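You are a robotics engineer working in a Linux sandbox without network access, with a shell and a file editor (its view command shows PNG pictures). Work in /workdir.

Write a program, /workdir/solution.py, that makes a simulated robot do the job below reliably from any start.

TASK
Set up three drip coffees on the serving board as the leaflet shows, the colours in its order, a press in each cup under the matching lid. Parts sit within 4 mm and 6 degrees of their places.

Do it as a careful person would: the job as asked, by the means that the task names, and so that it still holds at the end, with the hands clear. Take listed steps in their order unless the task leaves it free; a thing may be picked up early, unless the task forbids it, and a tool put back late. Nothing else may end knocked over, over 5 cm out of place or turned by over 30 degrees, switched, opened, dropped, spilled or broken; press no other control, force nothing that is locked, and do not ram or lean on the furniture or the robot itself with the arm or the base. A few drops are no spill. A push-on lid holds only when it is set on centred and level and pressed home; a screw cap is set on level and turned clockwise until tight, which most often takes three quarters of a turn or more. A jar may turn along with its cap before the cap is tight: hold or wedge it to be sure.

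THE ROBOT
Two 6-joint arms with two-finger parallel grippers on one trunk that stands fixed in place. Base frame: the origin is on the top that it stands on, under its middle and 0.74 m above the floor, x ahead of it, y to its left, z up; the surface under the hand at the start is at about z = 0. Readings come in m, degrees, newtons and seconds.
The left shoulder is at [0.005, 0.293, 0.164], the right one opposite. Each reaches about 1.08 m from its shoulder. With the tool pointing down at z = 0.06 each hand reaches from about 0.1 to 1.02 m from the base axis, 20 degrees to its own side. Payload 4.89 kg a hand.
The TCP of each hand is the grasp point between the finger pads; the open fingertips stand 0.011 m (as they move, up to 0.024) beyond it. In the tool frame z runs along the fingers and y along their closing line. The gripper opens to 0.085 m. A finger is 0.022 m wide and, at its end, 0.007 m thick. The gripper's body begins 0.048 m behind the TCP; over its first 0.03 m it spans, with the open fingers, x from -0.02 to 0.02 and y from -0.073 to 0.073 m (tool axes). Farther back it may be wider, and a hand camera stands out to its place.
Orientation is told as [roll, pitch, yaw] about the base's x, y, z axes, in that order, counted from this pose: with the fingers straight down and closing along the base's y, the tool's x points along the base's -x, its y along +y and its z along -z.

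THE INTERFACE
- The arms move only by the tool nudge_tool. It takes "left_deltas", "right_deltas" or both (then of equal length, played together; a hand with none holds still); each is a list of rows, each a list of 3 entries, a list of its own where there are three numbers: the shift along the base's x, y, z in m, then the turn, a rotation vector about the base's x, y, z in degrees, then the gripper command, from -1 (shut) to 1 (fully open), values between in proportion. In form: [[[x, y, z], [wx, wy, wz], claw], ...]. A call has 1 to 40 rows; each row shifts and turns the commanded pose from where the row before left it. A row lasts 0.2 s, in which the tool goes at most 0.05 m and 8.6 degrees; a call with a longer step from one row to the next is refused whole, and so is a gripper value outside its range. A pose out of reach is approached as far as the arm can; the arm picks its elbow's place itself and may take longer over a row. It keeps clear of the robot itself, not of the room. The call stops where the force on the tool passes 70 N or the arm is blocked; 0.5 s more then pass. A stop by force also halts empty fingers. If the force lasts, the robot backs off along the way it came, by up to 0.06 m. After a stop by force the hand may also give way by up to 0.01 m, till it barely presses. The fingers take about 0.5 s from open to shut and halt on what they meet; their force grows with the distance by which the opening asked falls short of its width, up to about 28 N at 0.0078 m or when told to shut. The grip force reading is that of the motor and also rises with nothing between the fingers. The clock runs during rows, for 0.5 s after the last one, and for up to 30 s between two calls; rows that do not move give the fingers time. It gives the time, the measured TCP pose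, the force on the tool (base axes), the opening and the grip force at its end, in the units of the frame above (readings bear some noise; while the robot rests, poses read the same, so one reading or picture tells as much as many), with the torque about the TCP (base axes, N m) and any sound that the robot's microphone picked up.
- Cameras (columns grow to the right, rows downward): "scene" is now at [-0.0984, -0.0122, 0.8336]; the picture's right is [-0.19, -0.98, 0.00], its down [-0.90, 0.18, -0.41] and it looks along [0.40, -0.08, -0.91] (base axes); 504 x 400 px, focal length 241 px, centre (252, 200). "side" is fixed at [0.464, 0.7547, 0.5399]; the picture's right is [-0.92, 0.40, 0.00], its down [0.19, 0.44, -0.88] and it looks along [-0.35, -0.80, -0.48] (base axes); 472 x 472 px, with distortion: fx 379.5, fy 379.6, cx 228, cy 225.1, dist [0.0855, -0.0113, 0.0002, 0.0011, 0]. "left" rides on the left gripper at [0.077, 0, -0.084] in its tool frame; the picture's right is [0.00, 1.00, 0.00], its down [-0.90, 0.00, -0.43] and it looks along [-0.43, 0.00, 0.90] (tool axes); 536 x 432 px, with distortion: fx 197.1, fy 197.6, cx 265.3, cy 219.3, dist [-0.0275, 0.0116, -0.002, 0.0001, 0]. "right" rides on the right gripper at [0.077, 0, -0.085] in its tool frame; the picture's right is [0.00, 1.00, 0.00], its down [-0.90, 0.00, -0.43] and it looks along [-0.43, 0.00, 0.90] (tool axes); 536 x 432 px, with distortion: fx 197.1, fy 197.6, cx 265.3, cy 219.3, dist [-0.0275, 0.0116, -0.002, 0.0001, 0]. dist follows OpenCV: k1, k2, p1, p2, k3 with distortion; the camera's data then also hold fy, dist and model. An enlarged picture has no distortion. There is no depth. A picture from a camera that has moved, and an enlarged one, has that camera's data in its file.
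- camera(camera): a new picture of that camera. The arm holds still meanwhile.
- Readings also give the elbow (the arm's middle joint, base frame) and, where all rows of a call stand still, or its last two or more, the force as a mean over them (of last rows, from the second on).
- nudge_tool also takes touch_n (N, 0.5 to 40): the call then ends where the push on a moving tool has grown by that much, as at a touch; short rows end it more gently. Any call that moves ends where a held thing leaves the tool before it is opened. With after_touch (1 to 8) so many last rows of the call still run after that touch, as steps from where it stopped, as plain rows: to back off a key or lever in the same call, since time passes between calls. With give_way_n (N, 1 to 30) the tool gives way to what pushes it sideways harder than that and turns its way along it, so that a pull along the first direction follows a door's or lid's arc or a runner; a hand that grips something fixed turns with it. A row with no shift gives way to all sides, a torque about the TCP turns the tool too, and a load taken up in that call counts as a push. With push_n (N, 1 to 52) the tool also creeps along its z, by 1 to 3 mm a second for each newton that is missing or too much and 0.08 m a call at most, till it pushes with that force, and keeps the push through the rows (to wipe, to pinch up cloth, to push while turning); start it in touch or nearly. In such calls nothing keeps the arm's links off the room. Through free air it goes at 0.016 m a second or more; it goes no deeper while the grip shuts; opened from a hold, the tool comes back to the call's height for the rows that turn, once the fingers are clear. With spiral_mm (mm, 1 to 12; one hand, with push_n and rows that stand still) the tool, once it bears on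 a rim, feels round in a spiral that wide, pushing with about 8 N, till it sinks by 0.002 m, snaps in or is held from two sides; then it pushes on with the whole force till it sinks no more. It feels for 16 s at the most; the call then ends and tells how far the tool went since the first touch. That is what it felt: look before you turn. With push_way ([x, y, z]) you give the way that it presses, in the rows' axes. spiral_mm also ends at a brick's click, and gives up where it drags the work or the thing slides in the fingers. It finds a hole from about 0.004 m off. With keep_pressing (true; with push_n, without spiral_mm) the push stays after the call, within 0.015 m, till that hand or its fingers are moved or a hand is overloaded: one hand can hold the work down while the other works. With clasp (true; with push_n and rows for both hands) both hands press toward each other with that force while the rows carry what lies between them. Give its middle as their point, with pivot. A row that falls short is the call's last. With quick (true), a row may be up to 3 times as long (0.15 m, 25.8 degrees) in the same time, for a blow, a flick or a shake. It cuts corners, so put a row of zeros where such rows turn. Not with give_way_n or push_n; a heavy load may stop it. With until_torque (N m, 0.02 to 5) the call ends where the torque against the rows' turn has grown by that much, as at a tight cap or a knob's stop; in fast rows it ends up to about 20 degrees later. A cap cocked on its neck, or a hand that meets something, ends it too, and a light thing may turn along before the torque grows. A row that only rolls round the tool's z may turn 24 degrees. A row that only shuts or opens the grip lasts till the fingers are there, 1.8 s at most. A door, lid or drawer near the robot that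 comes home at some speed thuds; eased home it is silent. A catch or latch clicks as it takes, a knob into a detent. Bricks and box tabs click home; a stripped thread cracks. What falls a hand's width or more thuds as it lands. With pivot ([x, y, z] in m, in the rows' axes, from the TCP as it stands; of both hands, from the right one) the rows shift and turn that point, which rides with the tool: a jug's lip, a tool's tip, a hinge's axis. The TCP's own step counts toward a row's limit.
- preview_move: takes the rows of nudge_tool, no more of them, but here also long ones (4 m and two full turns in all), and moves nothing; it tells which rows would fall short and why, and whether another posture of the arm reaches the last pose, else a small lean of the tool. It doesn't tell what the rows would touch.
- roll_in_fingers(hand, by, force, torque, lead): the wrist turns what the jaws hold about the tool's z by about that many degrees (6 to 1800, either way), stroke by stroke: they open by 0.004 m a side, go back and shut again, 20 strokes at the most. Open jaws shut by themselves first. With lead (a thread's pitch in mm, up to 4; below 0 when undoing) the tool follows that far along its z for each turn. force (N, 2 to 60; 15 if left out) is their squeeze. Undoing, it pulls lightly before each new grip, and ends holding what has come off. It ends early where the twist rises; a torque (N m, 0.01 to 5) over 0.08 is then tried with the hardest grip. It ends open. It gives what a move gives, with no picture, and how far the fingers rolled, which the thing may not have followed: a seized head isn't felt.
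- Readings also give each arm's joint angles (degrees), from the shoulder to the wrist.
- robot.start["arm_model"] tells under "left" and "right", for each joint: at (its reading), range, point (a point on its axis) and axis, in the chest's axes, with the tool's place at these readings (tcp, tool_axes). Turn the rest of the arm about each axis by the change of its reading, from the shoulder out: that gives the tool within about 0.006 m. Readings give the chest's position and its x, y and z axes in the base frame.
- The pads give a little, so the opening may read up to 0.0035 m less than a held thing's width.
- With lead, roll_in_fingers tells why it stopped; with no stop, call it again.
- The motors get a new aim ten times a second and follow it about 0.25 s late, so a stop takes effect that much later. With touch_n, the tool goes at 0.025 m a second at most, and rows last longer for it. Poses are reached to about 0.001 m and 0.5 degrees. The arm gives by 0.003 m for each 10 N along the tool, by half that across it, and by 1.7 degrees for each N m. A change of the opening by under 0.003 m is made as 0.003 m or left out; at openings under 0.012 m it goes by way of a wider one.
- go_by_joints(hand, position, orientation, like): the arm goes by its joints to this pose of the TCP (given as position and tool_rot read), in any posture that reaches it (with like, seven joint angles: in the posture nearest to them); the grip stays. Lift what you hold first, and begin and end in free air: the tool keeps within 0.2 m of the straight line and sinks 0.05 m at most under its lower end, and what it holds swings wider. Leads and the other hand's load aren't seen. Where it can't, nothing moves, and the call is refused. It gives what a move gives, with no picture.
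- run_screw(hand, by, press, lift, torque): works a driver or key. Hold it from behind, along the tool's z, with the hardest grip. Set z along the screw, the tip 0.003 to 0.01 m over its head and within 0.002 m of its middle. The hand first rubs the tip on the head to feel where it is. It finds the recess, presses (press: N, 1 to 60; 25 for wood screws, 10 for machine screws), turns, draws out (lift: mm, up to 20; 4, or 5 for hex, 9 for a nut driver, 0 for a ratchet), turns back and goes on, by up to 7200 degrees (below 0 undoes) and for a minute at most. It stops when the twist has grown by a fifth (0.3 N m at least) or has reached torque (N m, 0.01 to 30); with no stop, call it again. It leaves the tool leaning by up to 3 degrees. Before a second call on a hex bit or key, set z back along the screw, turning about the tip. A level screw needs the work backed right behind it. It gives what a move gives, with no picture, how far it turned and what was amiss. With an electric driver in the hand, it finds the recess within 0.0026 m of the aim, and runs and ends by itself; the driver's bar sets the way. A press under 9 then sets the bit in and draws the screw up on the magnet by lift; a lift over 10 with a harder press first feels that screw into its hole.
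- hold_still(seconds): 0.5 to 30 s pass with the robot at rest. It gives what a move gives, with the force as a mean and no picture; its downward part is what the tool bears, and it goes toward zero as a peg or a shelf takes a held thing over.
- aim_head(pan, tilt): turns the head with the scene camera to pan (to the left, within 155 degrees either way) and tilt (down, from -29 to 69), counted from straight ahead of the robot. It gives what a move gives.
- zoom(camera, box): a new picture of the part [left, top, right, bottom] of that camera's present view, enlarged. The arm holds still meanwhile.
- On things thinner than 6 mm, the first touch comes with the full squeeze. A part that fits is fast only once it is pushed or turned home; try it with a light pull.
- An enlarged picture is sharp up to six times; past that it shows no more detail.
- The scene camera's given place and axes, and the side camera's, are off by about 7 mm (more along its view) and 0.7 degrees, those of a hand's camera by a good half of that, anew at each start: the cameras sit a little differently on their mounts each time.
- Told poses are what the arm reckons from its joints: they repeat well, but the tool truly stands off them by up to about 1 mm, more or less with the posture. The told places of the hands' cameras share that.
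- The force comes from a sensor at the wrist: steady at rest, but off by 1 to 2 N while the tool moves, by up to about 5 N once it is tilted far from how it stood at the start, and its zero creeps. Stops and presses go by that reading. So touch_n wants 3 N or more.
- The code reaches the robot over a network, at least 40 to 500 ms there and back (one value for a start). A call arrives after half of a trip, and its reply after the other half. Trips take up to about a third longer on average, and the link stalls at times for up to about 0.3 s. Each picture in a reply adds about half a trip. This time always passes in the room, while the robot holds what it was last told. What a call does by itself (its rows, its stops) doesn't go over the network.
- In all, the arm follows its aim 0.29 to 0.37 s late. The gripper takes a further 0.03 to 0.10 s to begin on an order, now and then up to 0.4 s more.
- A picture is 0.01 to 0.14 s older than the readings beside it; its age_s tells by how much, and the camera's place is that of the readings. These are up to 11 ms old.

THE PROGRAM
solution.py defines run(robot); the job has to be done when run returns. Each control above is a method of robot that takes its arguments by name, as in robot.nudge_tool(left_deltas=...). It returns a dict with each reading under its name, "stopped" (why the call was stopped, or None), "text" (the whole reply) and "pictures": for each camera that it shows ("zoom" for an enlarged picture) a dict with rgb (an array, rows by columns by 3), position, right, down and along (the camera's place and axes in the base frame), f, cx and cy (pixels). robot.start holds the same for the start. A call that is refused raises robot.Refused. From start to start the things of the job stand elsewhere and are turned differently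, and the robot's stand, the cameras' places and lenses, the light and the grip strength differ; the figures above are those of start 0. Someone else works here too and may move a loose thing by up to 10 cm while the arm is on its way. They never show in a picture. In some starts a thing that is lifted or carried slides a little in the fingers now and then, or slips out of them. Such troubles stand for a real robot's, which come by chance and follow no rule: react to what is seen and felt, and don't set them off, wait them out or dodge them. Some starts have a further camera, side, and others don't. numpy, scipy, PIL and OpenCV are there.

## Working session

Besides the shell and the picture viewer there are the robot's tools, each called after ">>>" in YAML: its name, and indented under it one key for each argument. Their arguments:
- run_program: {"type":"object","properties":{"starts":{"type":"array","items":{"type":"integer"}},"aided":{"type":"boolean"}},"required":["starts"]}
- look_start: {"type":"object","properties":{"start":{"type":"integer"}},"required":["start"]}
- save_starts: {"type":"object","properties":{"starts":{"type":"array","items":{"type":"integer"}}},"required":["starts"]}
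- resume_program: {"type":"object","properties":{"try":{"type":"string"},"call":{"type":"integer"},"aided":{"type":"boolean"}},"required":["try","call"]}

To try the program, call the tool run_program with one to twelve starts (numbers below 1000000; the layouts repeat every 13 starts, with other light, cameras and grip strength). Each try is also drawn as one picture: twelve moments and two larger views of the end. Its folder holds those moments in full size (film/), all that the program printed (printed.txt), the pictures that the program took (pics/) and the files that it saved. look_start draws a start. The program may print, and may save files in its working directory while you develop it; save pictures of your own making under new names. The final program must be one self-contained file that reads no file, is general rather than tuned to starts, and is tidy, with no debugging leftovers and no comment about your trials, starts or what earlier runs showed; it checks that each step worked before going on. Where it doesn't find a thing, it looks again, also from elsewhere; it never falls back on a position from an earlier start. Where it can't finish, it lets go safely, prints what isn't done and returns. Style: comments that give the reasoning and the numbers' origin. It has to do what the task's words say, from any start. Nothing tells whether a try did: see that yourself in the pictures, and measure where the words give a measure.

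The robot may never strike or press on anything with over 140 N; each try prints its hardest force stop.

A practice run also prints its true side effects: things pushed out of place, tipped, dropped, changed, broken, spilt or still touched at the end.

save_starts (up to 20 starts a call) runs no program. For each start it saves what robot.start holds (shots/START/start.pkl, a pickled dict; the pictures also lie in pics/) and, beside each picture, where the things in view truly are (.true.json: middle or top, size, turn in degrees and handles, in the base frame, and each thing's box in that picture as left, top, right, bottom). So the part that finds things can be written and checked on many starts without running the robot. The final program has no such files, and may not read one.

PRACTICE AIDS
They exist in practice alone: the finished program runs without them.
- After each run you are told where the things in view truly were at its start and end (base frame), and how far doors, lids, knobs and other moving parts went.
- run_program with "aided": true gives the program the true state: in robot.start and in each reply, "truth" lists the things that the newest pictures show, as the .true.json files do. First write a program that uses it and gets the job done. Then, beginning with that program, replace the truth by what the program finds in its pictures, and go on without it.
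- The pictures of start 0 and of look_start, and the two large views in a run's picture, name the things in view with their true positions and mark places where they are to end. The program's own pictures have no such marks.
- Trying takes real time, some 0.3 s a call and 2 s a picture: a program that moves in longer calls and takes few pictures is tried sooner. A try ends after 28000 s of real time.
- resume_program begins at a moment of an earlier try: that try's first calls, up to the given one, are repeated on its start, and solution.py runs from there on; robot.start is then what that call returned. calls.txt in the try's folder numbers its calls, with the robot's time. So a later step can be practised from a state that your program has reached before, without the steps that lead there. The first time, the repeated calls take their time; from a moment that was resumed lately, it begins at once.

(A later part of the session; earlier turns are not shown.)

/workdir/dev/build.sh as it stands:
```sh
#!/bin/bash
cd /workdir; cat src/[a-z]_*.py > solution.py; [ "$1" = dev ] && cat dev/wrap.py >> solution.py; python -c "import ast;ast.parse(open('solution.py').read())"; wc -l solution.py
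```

```bash
cd /workdir; dev/build.sh; md5sum solution.py; grep -v "note \|preview_move" runs/040_start3907/log.txt | cut -c1-190 | head -150
```

```text
1916 solution.py
63b8a0621f29f7fe53d891ec5004b1d1  solution.py
[39] mount 3 (array([ 0.0016, -0.0019,  0.0019, -0.0006, -0.0056,  0.0063]), array([ 0.1996,  0.0041, 98.8181]), np.float64(0.8453642237894111))
[39] mount 3 (array([ 0.0012, -0.0019,  0.0021, -0.0005, -0.002 , -0.0002]), array([  0.196 ,   0.0258, 279.2371]), np.float64(0.5529174483609359))
[51] mount 3 (array([ 0.0007,  0.0029,  0.0004, -0.0048,  0.0035,  0.0076]), array([ 0.202 ,  0.0029, 98.9697]), np.float64(0.8974924853642671))
[51] mount 3 (array([ 0.0006,  0.0029,  0.0005, -0.0046,  0.005 ,  0.0048]), array([  0.1985,   0.0246, 279.1534]), np.float64(0.6142805333577726))
[51] SURVEYED ['gold', 'black', 'red'] [ 0.202   0.0029 98.9697] [ 0.5777 -0.087   0.7023] [('black lid', [0.052, -0.2]), ('press', [0.322, -0.309]), ('press', [0.226, -0.341]), ('press', [0
[51] PLAN glass [0.3345 0.1764] -> 2 [0.1929 0.0601] left park 120.0 lean 0.0 -20.0 -50.0 0.1
[59]   fit glass sup 0.52 shift [ 0.  -0.1] true-me [0.7 1.2 0. ] tilt 0
[63]   take True 0.0585
[66]   seat 0.89 [-2.6  1.2] True aim [0. 0.]
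[67]   load firm 0.47 slid 0.56 0.32 off [ 0.3 -1.  -0.9] tilt 0.2 w 0.0585 true-me [0.5 1.  0.1] tilt 0
[69]   lowered True [0.  0.1 0.1] touch
[72]   fit glass sup 0.75 shift [0.2 0.1] true-me [0.5 0.5 0. ] tilt 0
[72]   ASTRAY glass [array([0.2, 0.1])]
[72] PLAN glass [0.0045 0.1511] -> 1 [ 0.2076 -0.0327] left park 120.0 lean 0.0 -70.0 -60.0 0.0
[77]   fit glass sup 0.64 shift [ 0.1 -0.4] true-me [0.2 0.6 0. ] tilt 0
[82]   take True 0.0585
[85]   seat 0.90 [-2.   1.3] True aim [0. 0.]
[86]   load firm 0.44 slid 0.54 0.30 off [-0.9 -1.  -0.3] tilt 0.3 w 0.0585 true-me [ 1.   1.  -0.4] tilt 0
[88]   lowered True [ 0.2 -0.1  0.3] touch
[91]   fit glass sup 0.79 shift [0.2 0.1] true-me [1.3 0.3 0. ] tilt 0
[91]   ASTRAY glass [array([0.2, 0.1])]
[91] PLAN glass [0.4773 0.3986] -> 0 [ 0.2222 -0.1256] left park 120.0 lean 0.0 10.0 -60.0 0.2
[96]   fit glass sup 0.55 shift [0.2 0.2] true-me [0.7 0.9 0. ] tilt 0
[103] SETBACK the fingers missed the glass
[126] SURVEYED ['gold', 'black', 'red'] [ 0.202   0.0029 98.9697] [ 0.5777 -0.087   0.7023] [('black lid', [0.055, -0.199]), ('press', [0.329, -0.31]), ('press', [0.233, -0.341]), ('press', 
[126] PLAN glass [0.4026 0.413 ] -> 0 [ 0.2222 -0.1256] left park 120.0 lean 12.0 20.0 -50.0 1.2
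[133]   fit glass sup 0.60 shift [0.4 0.5] true-me [0.8 0.6 0. ] tilt 0
[140]   take True 0.0585
[143]   seat 0.86 [-2.   1.2] True aim [0. 0.]
[144]   load firm 0.50 slid 0.66 0.67 off [ 0.8 -1.  -1.4] tilt 0.3 w 0.0585 true-me [1.3 0.6 0.2] tilt 0
[146]   lowered True [ 0.  -0.9  0.3] touch
[149]   fit glass sup 0.72 shift [-0.2 -0.9] true-me [1.  0.3 0. ] tilt 0
[149]   ASTRAY glass [array([-0.2, -0.9])]
[149] PLAN red cup [ 0.4797 -0.014 ] -> 2 [0.1929 0.0601] left park 120.0 lean 0.0 -40.0 -50.0 0.1
[154]   fit red cup sup 0.76 shift [ 0.2 -0.1] true-me [1.  0.8 0. ] tilt 0
[161]   take True 0.0579
[163]   !! nudge_tool stopped in row 5 (left hand): the held thing left the tool; the commanded pose is now the measured one
[163] SETBACK the left hand was stopped: stopped in row 5 (left hand): the held thing left the tool; the commanded pose is now the measured one
[188] SURVEYED ['gold', 'black', 'red'] [ 0.202   0.0029 98.9697] [ 0.5777 -0.087   0.7023] [('black lid', [0.049, -0.2]), ('press', [0.233, -0.341]), ('press', [0.329, -0.309]), ('press', [
[188] PLAN red cup [0.5093 0.0024] -> 2 [0.1929 0.0601] left park 120.0 lean 0.0 -30.0 -50.0 0.1
[196]   fit red cup sup 0.73 shift [0.4 0.1] true-me [0.4 0.9 0. ] tilt 0
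[200]   take True 0.0591
[203]   fit glass sup 0.79 shift [0.4 0.3] true-me [0.1 0.2 0. ] tilt 0
[203]   seat 0.79 [-2.1  1.6] True aim [0.1 0.1]
[204]   load firm 0.85 slid 0.85 0.85 off [ 1.1 -1.2 -0.3] tilt 0.1 w 0.0591 true-me [0.9 1.3 0.1] tilt 0
[208]   lowered True [ 0.1 -0.1 -0.4] touch
[211]   fit red cup sup 0.64 shift [-0.5  0.8] true-me [0.7 0.4 0. ] tilt 0
[211]   ASTRAY red cup [array([-0.4,  0.9])]
[211] PLAN black cup [0.3016 0.3318] -> 1 [ 0.2076 -0.0327] left park 120.0 lean 0.0 10.0 -50.0 0.2
[216]   fit black cup sup 0.62 shift [0.3 0. ] true-me [0.2 0.4 0. ] tilt 0
[221]   take True 0.0576
[224]   fit glass sup 0.79 shift [0.1 0.4] true-me [ 1.2 -0.1  0. ] tilt 0
[224]   seat 0.79 [-1.8  1.8] True aim [0.1 0.1]
[225]   load firm 0.79 slid 0.79 0.79 off [ 0.1 -0.9 -1.1] tilt 0.3 w 0.0576 true-me [1.1 1.4 0.9] tilt 0
[227]   lowered True [ 0.6 -0.1 -0.7] touch
[230]   fit black cup sup 0.71 shift [0.2 0.5] true-me [1.1 0.5 0. ] tilt 0
[230]   ASTRAY black cup [array([0.3, 0.5])]
[230] PLAN gold cup [0.5001 0.1372] -> 0 [ 0.2222 -0.1256] left park 120.0 lean 0.0 -20.0 -60.0 0.1
[235]   fit gold cup sup 0.76 shift [0.6 0.1] true-me [0.2 1.1 0. ] tilt 0
[241]   take True 0.0591
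[244]   fit glass sup 0.82 shift [0.3 0.6] true-me [ 0.7 -0.3  0. ] tilt 0
[244]   seat 0.82 [-1.7  1.3] True aim [-0.1 -0.5]
[245]   load firm 0.88 slid 0.88 0.88 off [ 0.9 -1.1 -0.7] tilt 0.1 w 0.0591 true-me [1.1 1.1 0.6] tilt 0
[248]   lowered True [-0.2 -0.4 -0.1] touch
[251]   fit gold cup sup 0.68 shift [-0.4 -0.2] true-me [0.9 0.5 0. ] tilt 0
[251]   ASTRAY gold cup [array([-0.5, -0.7])]
[251] PLAN press [ 0.329  -0.3094] -> 0 [ 0.2222 -0.1256] right park 120.0 lean 0.0 0.0 30.0 0.6
[259]   fit press sup 0.74 shift [-0.3 -0. ] true-me [-1.7  2.1  0. ] tilt 0
[263]   take True 0.012
[266]   fit gold cup sup 0.74 shift [ 2.4 -0.4] true-me [-1.5  0.9  0. ] tilt 0
[266]   seat 0.74 [0.5 1. ] True aim [-0.3 -0.3]
[267]   load firm 0.76 slid 0.76 0.77 off [-1.  -2.5  0.3] tilt 0.2 w 0.012 true-me [-1.7  1.6  0.4] tilt 0
[272]   lowered True [ 0.   0.2 -0.1] touch
[275]   fit press sup 0.66 shift [-0.2  0.3] true-me [-1.6  1.2  0. ] tilt 0
[275]   ASTRAY press [array([-0.5, -0. ])]
[275] PLAN press [ 0.3272 -0.4687] -> 1 [ 0.2076 -0.0327] right park 120.0 lean 0.0 -40.0 50.0 0.2
[280]   fit press sup 0.79 shift [0.2 0. ] true-me [-1.   1.7  0. ] tilt 0
[284]   take True 0.012
[287]   fit black cup sup 0.77 shift [ 2.3 -0.7] true-me [-1.3  1.2  0. ] tilt 0
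[287]   seat 0.77 [0.6 1.2] True aim [0.1 0.3]
[288]   load firm 0.76 slid 0.77 0.73 off [-2.5 -2.8  0.3] tilt 0.3 w 0.012 true-me [-1.9  1.9 -0.1] tilt 0
[290]   lowered True [ 0.6 -0.2  0.4] touch
[293]   fit press sup 0.65 shift [ 0.1 -0.3] true-me [-1.2  1.8  0. ] tilt 0
[293]   ASTRAY press [array([ 0.2, -0.1])]
[293] PLAN press [ 0.2315 -0.3411] -> 2 [0.1929 0.0601] right park 120.0 lean 12.0 50.0 50.0 1.2
[298]   fit press sup 0.77 shift [-0.2  0. ] true-me [-2.   1.5  0. ] tilt 0
[302]   take True 0.012
[305]   fit red cup sup 0.79 shift [ 2.5 -0.8] true-me [-1.8  1.2  0. ] tilt 0
[305]   seat 0.79 [0.1 1.2] True aim [-0.2  0.5]
[306]   load firm 0.76 slid 0.76 0.77 off [-0.3 -2.3  0.1] tilt 0.2 w 0.012 true-me [-1.5  1.5 -0.1] tilt 1
[308]   lowered True [-0.2  0.4  0. ] touch
[311]   fit press sup 0.73 shift [-0.4  0.2] true-me [-1.6  1.4  0. ] tilt 0
[311]   ASTRAY press [array([-0.6,  0.7])]
[311] PLAN black lid [ 0.0491 -0.1999] -> 1 [ 0.2076 -0.0327] left park 120.0 lean 0.0 -70.0 -60.0 0.6
[321]   fit black lid sup 0.81 shift [-0.  -0.2] true-me [ 0.9 -0.2  0.5] tilt 0
[326]   take True 0.0141
[329]   fit black cup sup 0.71 shift [-1.9  1.2] true-me [0.7 0.1 0. ] tilt 0
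[329]   seat 0.71 [-1.4  2.4] True aim [0.1 0.3]
[330]   load firm 0.63 slid 0.63 0.62 off [ 0.4 -1.   0.3] tilt 0.4 w 0.0141 true-me [ 0.5  1.  -0.1] tilt 0
[332]   lowered True [ 0.4 -0.6  0.2] touch
[335]   fit black lid sup 0.79 shift [0.3 0.3] true-me [0.5 0.  0.5] tilt 0
[335]   ASTRAY black lid [array([0.4, 0.6])]
[335] PLAN red lid [ 0.3639 -0.2018] -> 2 [0.1929 0.0601] left park 120.0 lean 0.0 -50.0 -50.0 0.0
[340]   fit red lid sup 0.80 shift [-0.1 -0.3] true-me [1.  0.3 0.5] tilt 0
[344]   take True 0.0135
[347]   fit red cup sup 0.74 shift [-2.1  1. ] true-me [0.3 0.2 0. ] tilt 0
[347]   seat 0.74 [-2.   2.2] True aim [-0.2  0.5]
[348]   load firm 0.67 slid 0.68 0.68 off [ 0.4 -1.2  0.1] tilt 0.0 w 0.0135 true-me [1.  0.5 0.6] tilt 0
[352]   lowered True [ 0.2 -0.5 -0.1] touch
[355]   fit red lid sup 0.75 shift [-0.3 -0.5] true-me [1.3 0.1 0.5] tilt 0
[355]   ASTRAY red lid [array([-0.5, -0. ])]
[355] PLAN gold lid [ 0.1914 -0.5193] -> 0 [ 0.2222 -0.1256] right park 120.0 lean 24.0 0.0 30.0 2.8
[362]   fit gold lid sup 0.77 shift [-0.1  0.5] true-me [-1.8  1.4  0.5] tilt 0
[366]   take True 0.0141
[369]   fit gold cup sup 0.69 shift [0.4 0. ] true-me [-1.9  0.9  0. ] tilt 0
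[369]   seat 0.69 [0.9 1. ] True aim [-0.3 -0.3]
[370]   load firm 0.81 slid 0.79 0.74 off [-0.3 -2.2 -1.6] tilt 0.3 w 0.0141 true-me [-1.9  1.7  0.2] tilt 0
[375]   lowered True [ 0.5  0.  -0.4] touch
[378]   fit gold lid sup 0.76 shift [-0.  -0.2] true-me [-2.1  1.7  0.5] tilt 0
[378]   ASTRAY gold lid [array([-0.3, -0.5])]
[378] PLAN pot [ 0.4707 -0.2436] -> 3 [0.1798 0.1431] right park 120.0 lean 0.0 0.0 -40.0 3.5
[383]   fit pot sup 0.77 shift [-0.  -0.1] true-me [-1.2  1.6  0.5] tilt 0
[390]   take True 0.0501
[393]   seat 0.79 [-0.8  0. ] True aim [0. 0.]
[394]   load firm 0.65 slid 0.65 0.64 off [ 0.5 -0.8 -0.9] tilt 0.4 w 0.0501 true-me [-1.4  2.1  0.9] tilt 0
[399]   lowered True [-0.4  0.2 -0.4] touch
[402]   fit pot sup 0.73 shift [0.  0.4] true-me [-1.   1.5  0.5] tilt 0
[402]   ASTRAY pot [array([0. , 0.4])]
[407]   fit gold lid sup 0.72 shift [-4.7 -6.2] true-me [2.6 7.9 0.5] tilt 0
[407]   fit black lid sup 0.65 shift [-1.9 -9.5] true-me [2.5 9.5 0.5] tilt 0
[407]   fit red lid sup 0.60 shift [ -0.7 -11. ] true-me [ 2.  11.1  0.5] tilt 0
[407]   fit pot sup 0.65 shift [ -6.1 -12.7] true-me [ 5.  14.1  0.5] tilt 0
```

```bash
cd /workdir && md5sum solution.py dev/solution_v30.py && wc -l solution.py && grep -n "open(\|imwrite\|pickle\|truth\|TODO\|debug" solution.py | head -20; cat dev/check.py; ls
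```

```text
63b8a0621f29f7fe53d891ec5004b1d1  solution.py
63b8a0621f29f7fe53d891ec5004b1d1  dev/solution_v30.py
1916 solution.py
1258:    def in_the_open(spots):
1269:    is_open = in_the_open(coarse.reshape(-1, 2)).reshape(coarse.shape[:2]).astype(np.uint8)
1276:            if fit.share_seen > 0.7 and in_the_open(fit.xy[None])]
"""End truth (pasted, mm; order as in the reply) against the places: board; 3 x (glass, cup, press, lid) gold/black/red; pot."""
import sys, numpy as np
for line in sys.stdin:
    if not line.strip(): continue
    name,rest=line.split(':'); T=[np.array(list(map(float,p.split()))) for p in rest.split(';')]
    b=T[0]; ax=np.array([np.cos(np.radians(b[2])),np.sin(np.radians(b[2]))])
    rings=[b[:2]+a*ax for a in (-130,-36,58,142)]; worst=0; ok=True; used=set()
    for i,t in enumerate(T[1:]):
        kind='pot' if i==12 else ('glass','cup','press','lid')[i%4]
        r=int(np.argmin([np.linalg.norm(t[:2]-q) for q in rings]))
        ok&= r==3 if kind=='pot' else r==i//4 if kind in('cup','lid') else r<3
        ok&=(kind,r) not in used; used.add((kind,r))
        worst=max(worst,np.linalg.norm([*(t[:2]-rings[r]),t[2]-dict(glass=47,cup=111,press=127,lid=155,pot=39)[kind]]))
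    print(name,'places right' if ok and len(used)==13 else 'WRONG PLACES','worst %.1f mm'%worst)
dev
pics
runs
shots
solution.py
src
start0
view
```

>>> run_program:
  starts: [5207,5211,5203]

```text
start 5207: the program ran to its end; ended at 526 s after 331 calls; force stops 0; side effects: none; picture: runs/041_start5207/film.png
truly, at the start (base frame, m): serving board middle [0.2, 0.004, 0.01], turned 99.0 degrees; coffee glass middle [0.0, 0.164, 0.039], turned -37.0 degrees; gold phin cup middle [0.5, 0.138, 0.032], turned -87.0 degrees; phin press middle [0.326, -0.308, 0.023], turned 148.0 degrees; gold phin lid middle [0.19, -0.519, 0.019], turned 65.0 degrees; coffee glass middle [0.477, 0.4, 0.039], turned 51.0 degrees; black phin cup middle [0.304, 0.333, 0.032], turned -63.0 degrees; phin press middle [0.327, -0.467, 0.023], turned 132.0 degrees; black phin lid middle [0.049, -0.192, 0.019], turned -47.0 degrees; coffee glass middle [0.337, 0.191, 0.039], turned 132.0 degrees; red phin cup middle [0.48, -0.004, 0.032], turned 32.0 degrees; phin press middle [0.23, -0.34, 0.023], turned -10.0 degrees; red phin lid middle [0.362, -0.2, 0.019], turned -1.0 degrees; sugar pot middle [0.468, -0.242, 0.031], turned 46.0 degrees; leaflet middle [0.667, -0.076, 0.133], turned -90.0 degrees
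truly, at the end (base frame, m): serving board middle [0.2, 0.004, 0.01], turned 99.0 degrees; coffee glass middle [0.206, -0.031, 0.047], turned -27.0 degrees; gold phin cup middle [0.221, -0.123, 0.111], turned -127.0 degrees; phin press middle [0.221, -0.123, 0.127], turned 179.0 degrees; gold phin lid middle [0.221, -0.124, 0.155], turned 96.0 degrees; coffee glass middle [0.221, -0.124, 0.047], turned -19.0 degrees; black phin cup middle [0.206, -0.031, 0.111], turned -124.0 degrees; phin press middle [0.205, -0.031, 0.127], turned -139.0 degrees; black phin lid middle [0.205, -0.031, 0.155], turned -27.0 degrees; coffee glass middle [0.19, 0.062, 0.047], turned 102.0 degrees; red phin cup middle [0.191, 0.063, 0.111], turned 23.0 degrees; phin press middle [0.19, 0.062, 0.127], turned -10.0 degrees; red phin lid middle [0.191, 0.062, 0.155], turned -1.0 degrees; sugar pot middle [0.177, 0.145, 0.039], turned 6.0 degrees
Done: three drip coffees and the sugar pot stand on the board.

start 5211: the program ran to its end; ended at 602 s after 341 calls; force stops 0; side effects: none; picture: runs/041_start5211/film.png
truly, at the start (base frame, m): serving board middle [0.25, 0.1, 0.01], turned -90.0 degrees; coffee glass middle [0.151, 0.535, 0.039], turned 145.0 degrees; gold phin cup middle [0.422, 0.258, 0.032], turned -88.0 degrees; phin press middle [0.063, -0.101, 0.023], turned 97.0 degrees; gold phin lid middle [0.232, -0.253, 0.019], turned -127.0 degrees; coffee glass middle [0.177, 0.367, 0.039], turned -154.0 degrees; black phin cup middle [0.357, 0.543, 0.032], turned 76.0 degrees; phin press middle [0.445, -0.028, 0.023], turned -99.0 degrees; black phin lid middle [0.347, -0.27, 0.019], turned 55.0 degrees; coffee glass middle [0.468,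 0.412, 0.039], turned 18.0 degrees; red phin cup middle [0.413, 0.103, 0.032], turned 158.0 degrees; phin press middle [0.406, -0.118, 0.023], turned 27.0 degrees; red phin lid middle [0.059, -0.228, 0.019], turned 123.0 degrees; sugar pot middle [0.081, 0.13, 0.031], turned -13.0 degrees; leaflet middle [0.645, 0.148, 0.133], turned -93.0 degrees
truly, at the end (base frame, m): serving board middle [0.25, 0.1, 0.01], turned -90.0 degrees; coffee glass middle [0.251, 0.135, 0.047], turned 154.0 degrees; gold phin cup middle [0.25, 0.23, 0.111], turned -87.0 degrees; phin press middle [0.251, 0.137, 0.127], turned 89.0 degrees; gold phin lid middle [0.25, 0.23, 0.155], turned -156.0 degrees; coffee glass middle [0.25, 0.042, 0.047], turned -84.0 degrees; black phin cup middle [0.25, 0.136, 0.111], turned -4.0 degrees; phin press middle [0.249, 0.042, 0.127], turned -99.0 degrees; black phin lid middle [0.25, 0.137, 0.155], turned 65.0 degrees; coffee glass middle [0.25, 0.23, 0.047], turned -2.0 degrees; red phin cup middle [0.25, 0.042, 0.111], turned 148.0 degrees; phin press middle [0.25, 0.23, 0.127], turned 27.0 degrees; red phin lid middle [0.25, 0.042, 0.155], turned 143.0 degrees; sugar pot middle [0.249, -0.042, 0.039], turned -33.0 degrees; burner ear middle [0.24, -0.926, 0.05], turned 90.0 degrees; burner ear middle [0.239, -1.004, 0.05], turned -90.0 degrees
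Done: three drip coffees and the sugar pot stand on the board.

start 5203: the program ran to its end; ended at 558 s after 365 calls; force stops 0; side effects: none; picture: runs/041_start5203/film.png
truly, at the start (base frame, m): serving board middle [0.252, -0.149, 0.01], turned -94.0 degrees; coffee glass middle [0.209, 0.093, 0.039], turned -89.0 degrees; gold phin cup middle [0.315, 0.103, 0.032], turned -75.0 degrees; phin press middle [0.291, -0.406, 0.023], turned 91.0 degrees; gold phin lid middle [0.004, -0.221, 0.019], turned -110.0 degrees; coffee glass middle [0.176, 0.257, 0.039], turned 91.0 degrees; black phin cup middle [0.463, 0.275, 0.032], turned 96.0 degrees; phin press middle [0.111, -0.236, 0.023], turned -40.0 degrees; black phin lid middle [0.466, -0.408, 0.019], turned -22.0 degrees; coffee glass middle [0.311, 0.379, 0.039], turned -173.0 degrees; red phin cup middle [0.423, -0.034, 0.032], turned 23.0 degrees; phin press middle [0.179, -0.492, 0.023], turned 160.0 degrees; red phin lid middle [0.254, -0.593, 0.019], turned -15.0 degrees; sugar pot middle [0.426, -0.26, 0.031], turned 56.0 degrees; leaflet middle [0.64, -0.088, 0.133], turned -89.0 degrees
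truly, at the end (base frame, m): serving board middle [0.252, -0.149, 0.01], turned -94.0 degrees; coffee glass middle [0.261, -0.019, 0.047], turned -89.0 degrees; gold phin cup middle [0.261, -0.018, 0.111], turned -85.0 degrees; phin press middle [0.248, -0.205, 0.127], turned 141.0 degrees; gold phin lid middle [0.261, -0.018, 0.155], turned -80.0 degrees; coffee glass middle [0.248, -0.207, 0.047], turned -169.0 degrees; black phin cup middle [0.255, -0.111, 0.111], turned 55.0 degrees; phin press middle [0.255, -0.112, 0.127], turned -31.0 degrees; black phin lid middle [0.255, -0.111, 0.155], turned 18.0 degrees; coffee glass middle [0.255, -0.112, 0.047], turned 116.0 degrees; red phin cup middle [0.247, -0.205, 0.111], turned 23.0 degrees; phin press middle [0.261, -0.018, 0.127], turned -121.0 degrees; red phin lid middle [0.248, -0.206, 0.155], turned 74.0 degrees; sugar pot middle [0.243, -0.29, 0.039], turned 5.0 degrees
Done: three drip coffees and the sugar pot stand on the board.
```

```bash
cd /workdir && python dev/check.py <<'E'
5207: 200 4 99; 206 -31 47; 221 -123 111; 221 -123 127; 221 -124 155; 221 -124 47; 206 -31 111; 205 -31 127; 205 -31 155; 190 62 47; 191 63 111; 190 62 127; 191 62 155; 177 145 39
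5211: 250 100 -90; 251 135 47; 250 230 111; 251 137 127; 250 230 155; 250 42 47; 250 136 111; 249 42 127; 250 137 155; 250 230 47; 250 42 111; 250 230 127; 250 42 155; 249 -42 39
5203: 252 -149 -94; 261 -19 47; 261 -18 111; 248 -205 127; 261 -18 155; 248 -207 47; 255 -111 111; 255 -112 127; 255 -111 155; 255 -112 47; 247 -205 111; 261 -18 127; 248 -206 155; 243 -290 39
E
for s in 5207 5211 5203; do echo == $s; cat runs/041_start$s/printed.txt | head -20; grep -ci "left the\|leaves\|slip\|thud" runs/041_start$s/calls.txt; grep -i "left the\|leaves\|slip\|thud" runs/041_start$s/calls.txt | cut -c1-250; done; head -5 runs/041_start5207/calls.txt | cut -c1-300
```

```text
5207 places right worst 1.7 mm
5211 places right worst 1.4 mm
5203 places right worst 2.1 mm
== 5207
Done: three drip coffees and the sugar pot stand on the board.
0
== 5211
Done: three drip coffees and the sugar pot stand on the board.
0
== 5203
Done: three drip coffees and the sugar pot stand on the board.
0
1 0.1 s preview_move
2 0.2 s preview_move
3 7.9 s nudge_tool
4 8.0 s preview_move
5 14.3 s nudge_tool
```

View /workdir/runs/041_start5207/film.png

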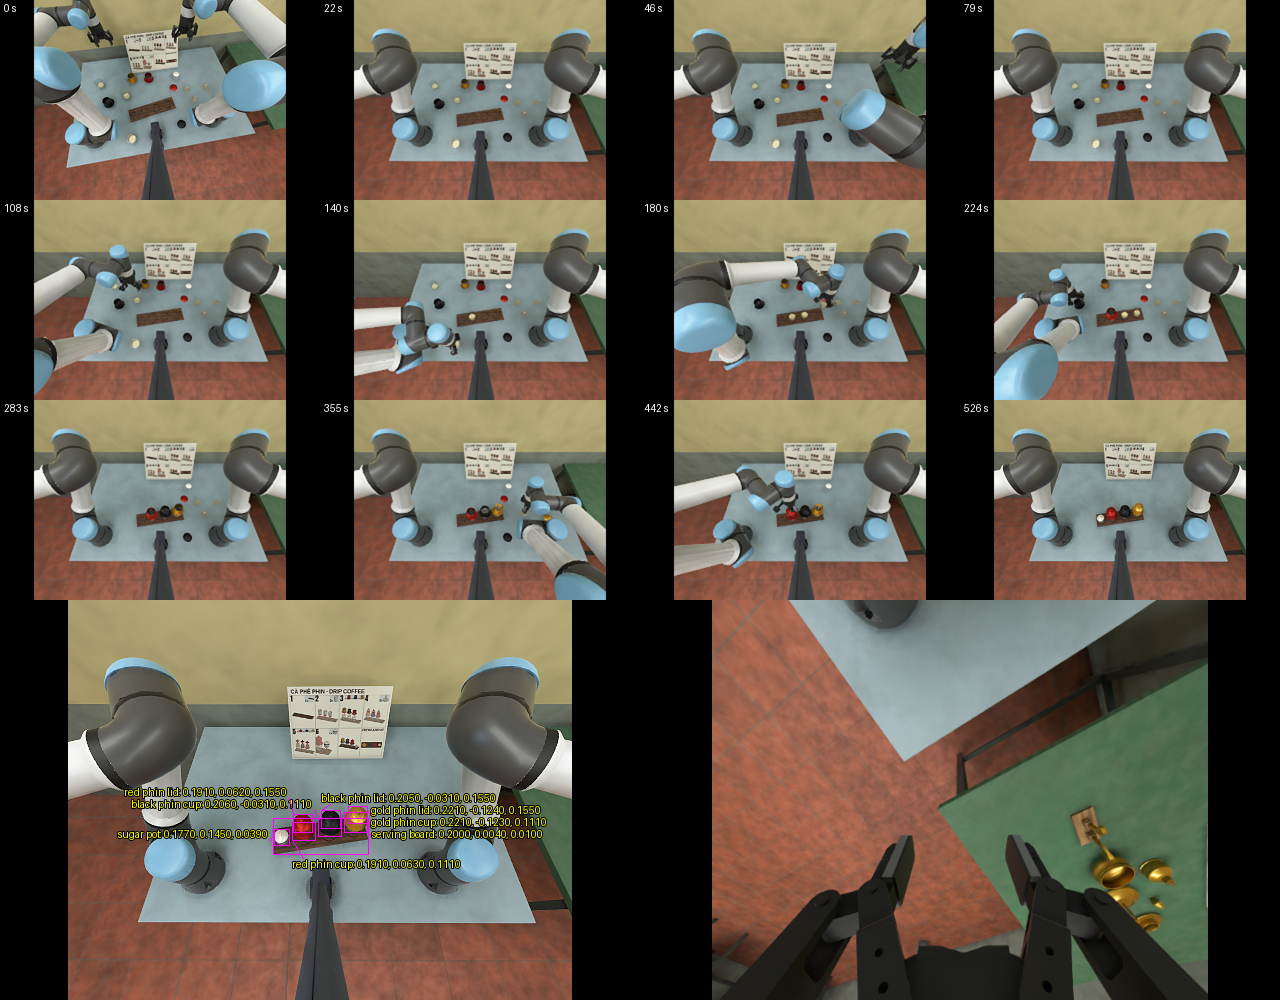

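View /workdir/runs/041_start5211/film.png

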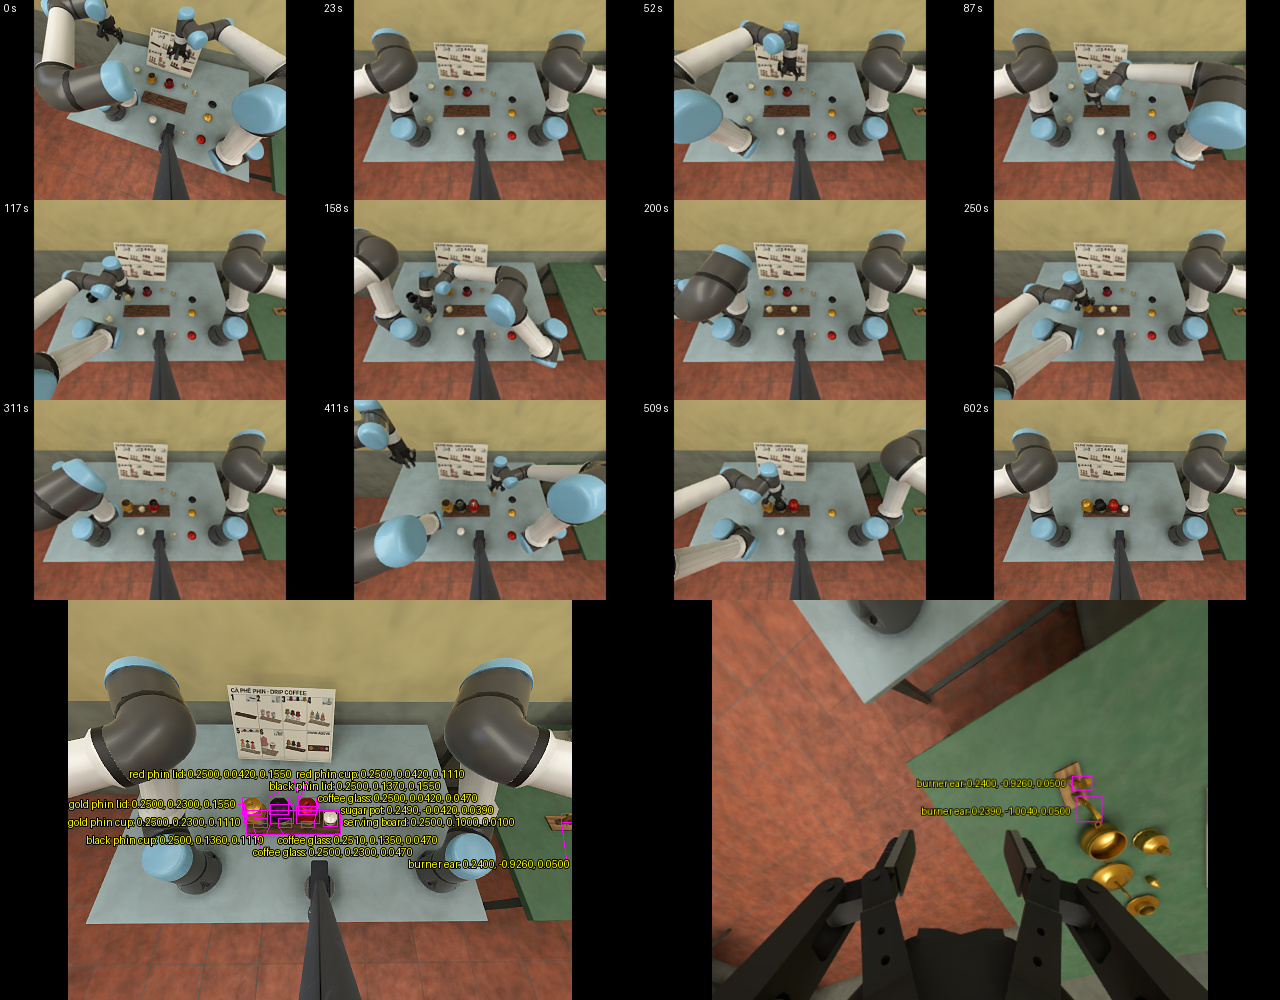

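View /workdir/runs/041_start5203/film.png

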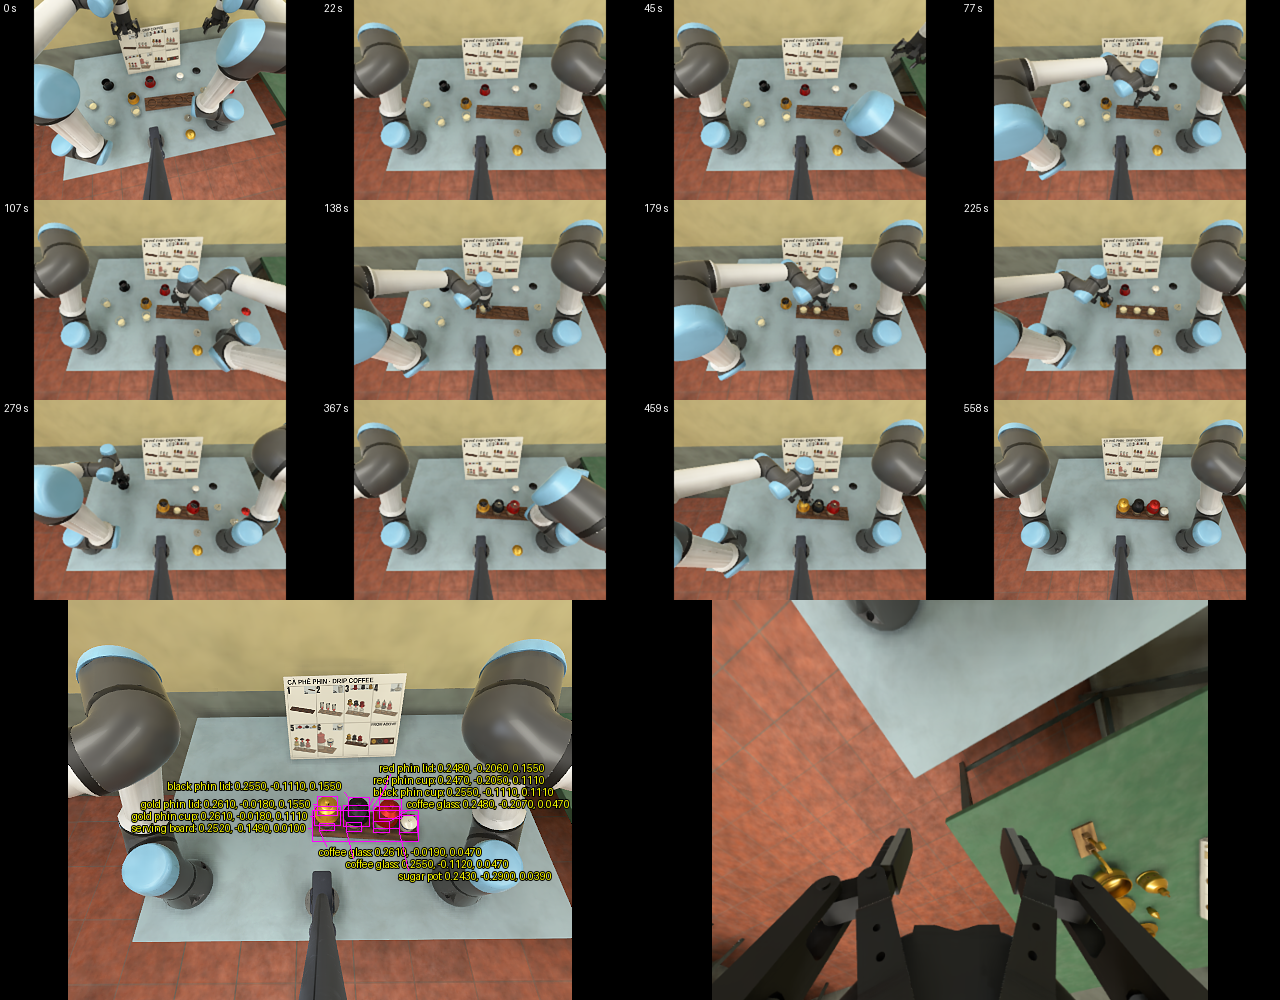

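```bash
cd /workdir && ls -d runs/03[5-9]* runs/04*; for d in runs/*_start390[0579] runs/041*; do echo "== $d"; cat $d/printed.txt | head -8 | cut -c1-200; awk '{ $1="";$2="";$3=""; print }' $d/calls.txt | sort | uniq -c | sort -rn | cut -c1-160; done; grep -n "print(" solution.py; sed -n 1,40p solution.py
```

```text
runs/035_start5
runs/035_start9
runs/036_start10
runs/036_start5
runs/037_start3900
runs/037_start3901
runs/037_start3902
runs/037_start3903
runs/037_start3904
runs/038_start3905
runs/038_start3906
runs/038_start3907
runs/038_start3908
runs/039_start3909
runs/039_start3910
runs/039_start3911
runs/039_start3912
runs/040_start3907
runs/041_start5203
runs/041_start5207
runs/041_start5211
== runs/037_start3900
Setback: the left hand was stopped: stopped in row 6 (left hand): the held thing left the tool; the commanded pose is now the measured one.
Done: three drip coffees and the sugar pot stand on the board.
    201    nudge_tool
    104    zoom
     61    preview_move
      2    camera
      2    aim_head
== runs/038_start3905
Setback: the left hand was stopped: stopped in row 9 (left hand): the held thing left the tool; the commanded pose is now the measured one.
Done: three drip coffees and the sugar pot stand on the board.
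    217    nudge_tool
     99    zoom
     54    preview_move
      2    camera
      2    aim_head
== runs/038_start3907
Setback: the left hand was stopped: stopped in row 6 (left hand): the held thing left the tool; the commanded pose is now the measured one.
Setback: the left hand was stopped: stopped in row 5 (left hand): the held thing left the tool; the commanded pose is now the measured one.
Done: three drip coffees and the sugar pot stand on the board.
    214    nudge_tool
    116    zoom
     66    preview_move
      3    camera
      3    aim_head
== runs/039_start3909
Setback: the left hand was stopped: stopped in row 7 (left hand): the held thing left the tool; the commanded pose is now the measured one.
Setback: the left hand was stopped: stopped in row 3 (left hand): the held thing left the tool; the commanded pose is now the measured one.
Done: three drip coffees and the sugar pot stand on the board.
    235    nudge_tool
    163    zoom
     84    preview_move
      3    camera
      3    aim_head
== runs/040_start3907
Setback: the fingers missed the glass.
Setback: the left hand was stopped: stopped in row 5 (left hand): the held thing left the tool; the commanded pose is now the measured one.
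Done: three drip coffees and the sugar pot stand on the board.
real 781
    218    nudge_tool
    116    zoom
     67    preview_move
      3    camera
      3    aim_head
== runs/041_start5203
Done: three drip coffees and the sugar pot stand on the board.
    211    nudge_tool
     98    zoom
     54    preview_move
      1    camera
      1    aim_head
== runs/041_start5207
Done: three drip coffees and the sugar pot stand on the board.
    192    nudge_tool
     86    zoom
     51    preview_move
      1    camera
      1    aim_head
== runs/041_start5211
Done: three drip coffees and the sugar pot stand on the board.
    200    nudge_tool
     86    zoom
     53    preview_move
      1    camera
      1    aim_head
1901:            print(f"Not done: over 4 mm off its place: {', '.join(astray)}." if astray
1905:            print(f"Setback: {trouble}.")
1911:            print(f"Setback: {trouble}.")
1914:        print(f"Not done: {', '.join(left) or 'the last check'}.")
1916:        print("Not done: nothing has been set up.")
"""Set up three drip coffees (phin filters) on the serving board, as the leaflet shows.

The leaflet's steps are: a glass into each large ring, a cup onto each glass in the drawn order
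of colours, a press into each cup, the matching lid onto each cup, the sugar pot into the small ring.

Outline
  1. The head camera surveys the table and reads the colour order off the leaflet.
  2. Each hand camera's mounting error is measured on the board, whose shape is known.
  3. Each part is moved by the hand and the hand posture that leave the most room. It is looked at
     again just before the grasp, measured in the fingers, lowered by touch and looked at once more.
     If it then stands too far off its ring's axis, it is set again.
  4. After any setback, such as a part that slips, the table is surveyed anew. A part that has fallen
     on its side is stood up before the job goes on.

Lengths are in metres and angles in degrees unless a name says otherwise. The sizes of the parts,
the board and the gripper were measured in enlarged pictures.
"""
import itertools
from collections import Counter
from contextlib import suppress
from dataclasses import dataclass, field
from functools import cached_property, reduce

import cv2
import numpy as np
from scipy import ndimage
from scipy.optimize import least_squares
from scipy.spatial.transform import Rotation

UP = np.array([0.0, 0.0, 1.0])
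SIDES = ("left", "right")
COLOURS = ("red", "gold", "black")


def turn(axis, degrees):
    """Rotation matrix (or a stack of them) about one of the base's axes."""
    return Rotation.from_euler(axis, degrees, degrees=True).as_matrix()


def unit(v):
```

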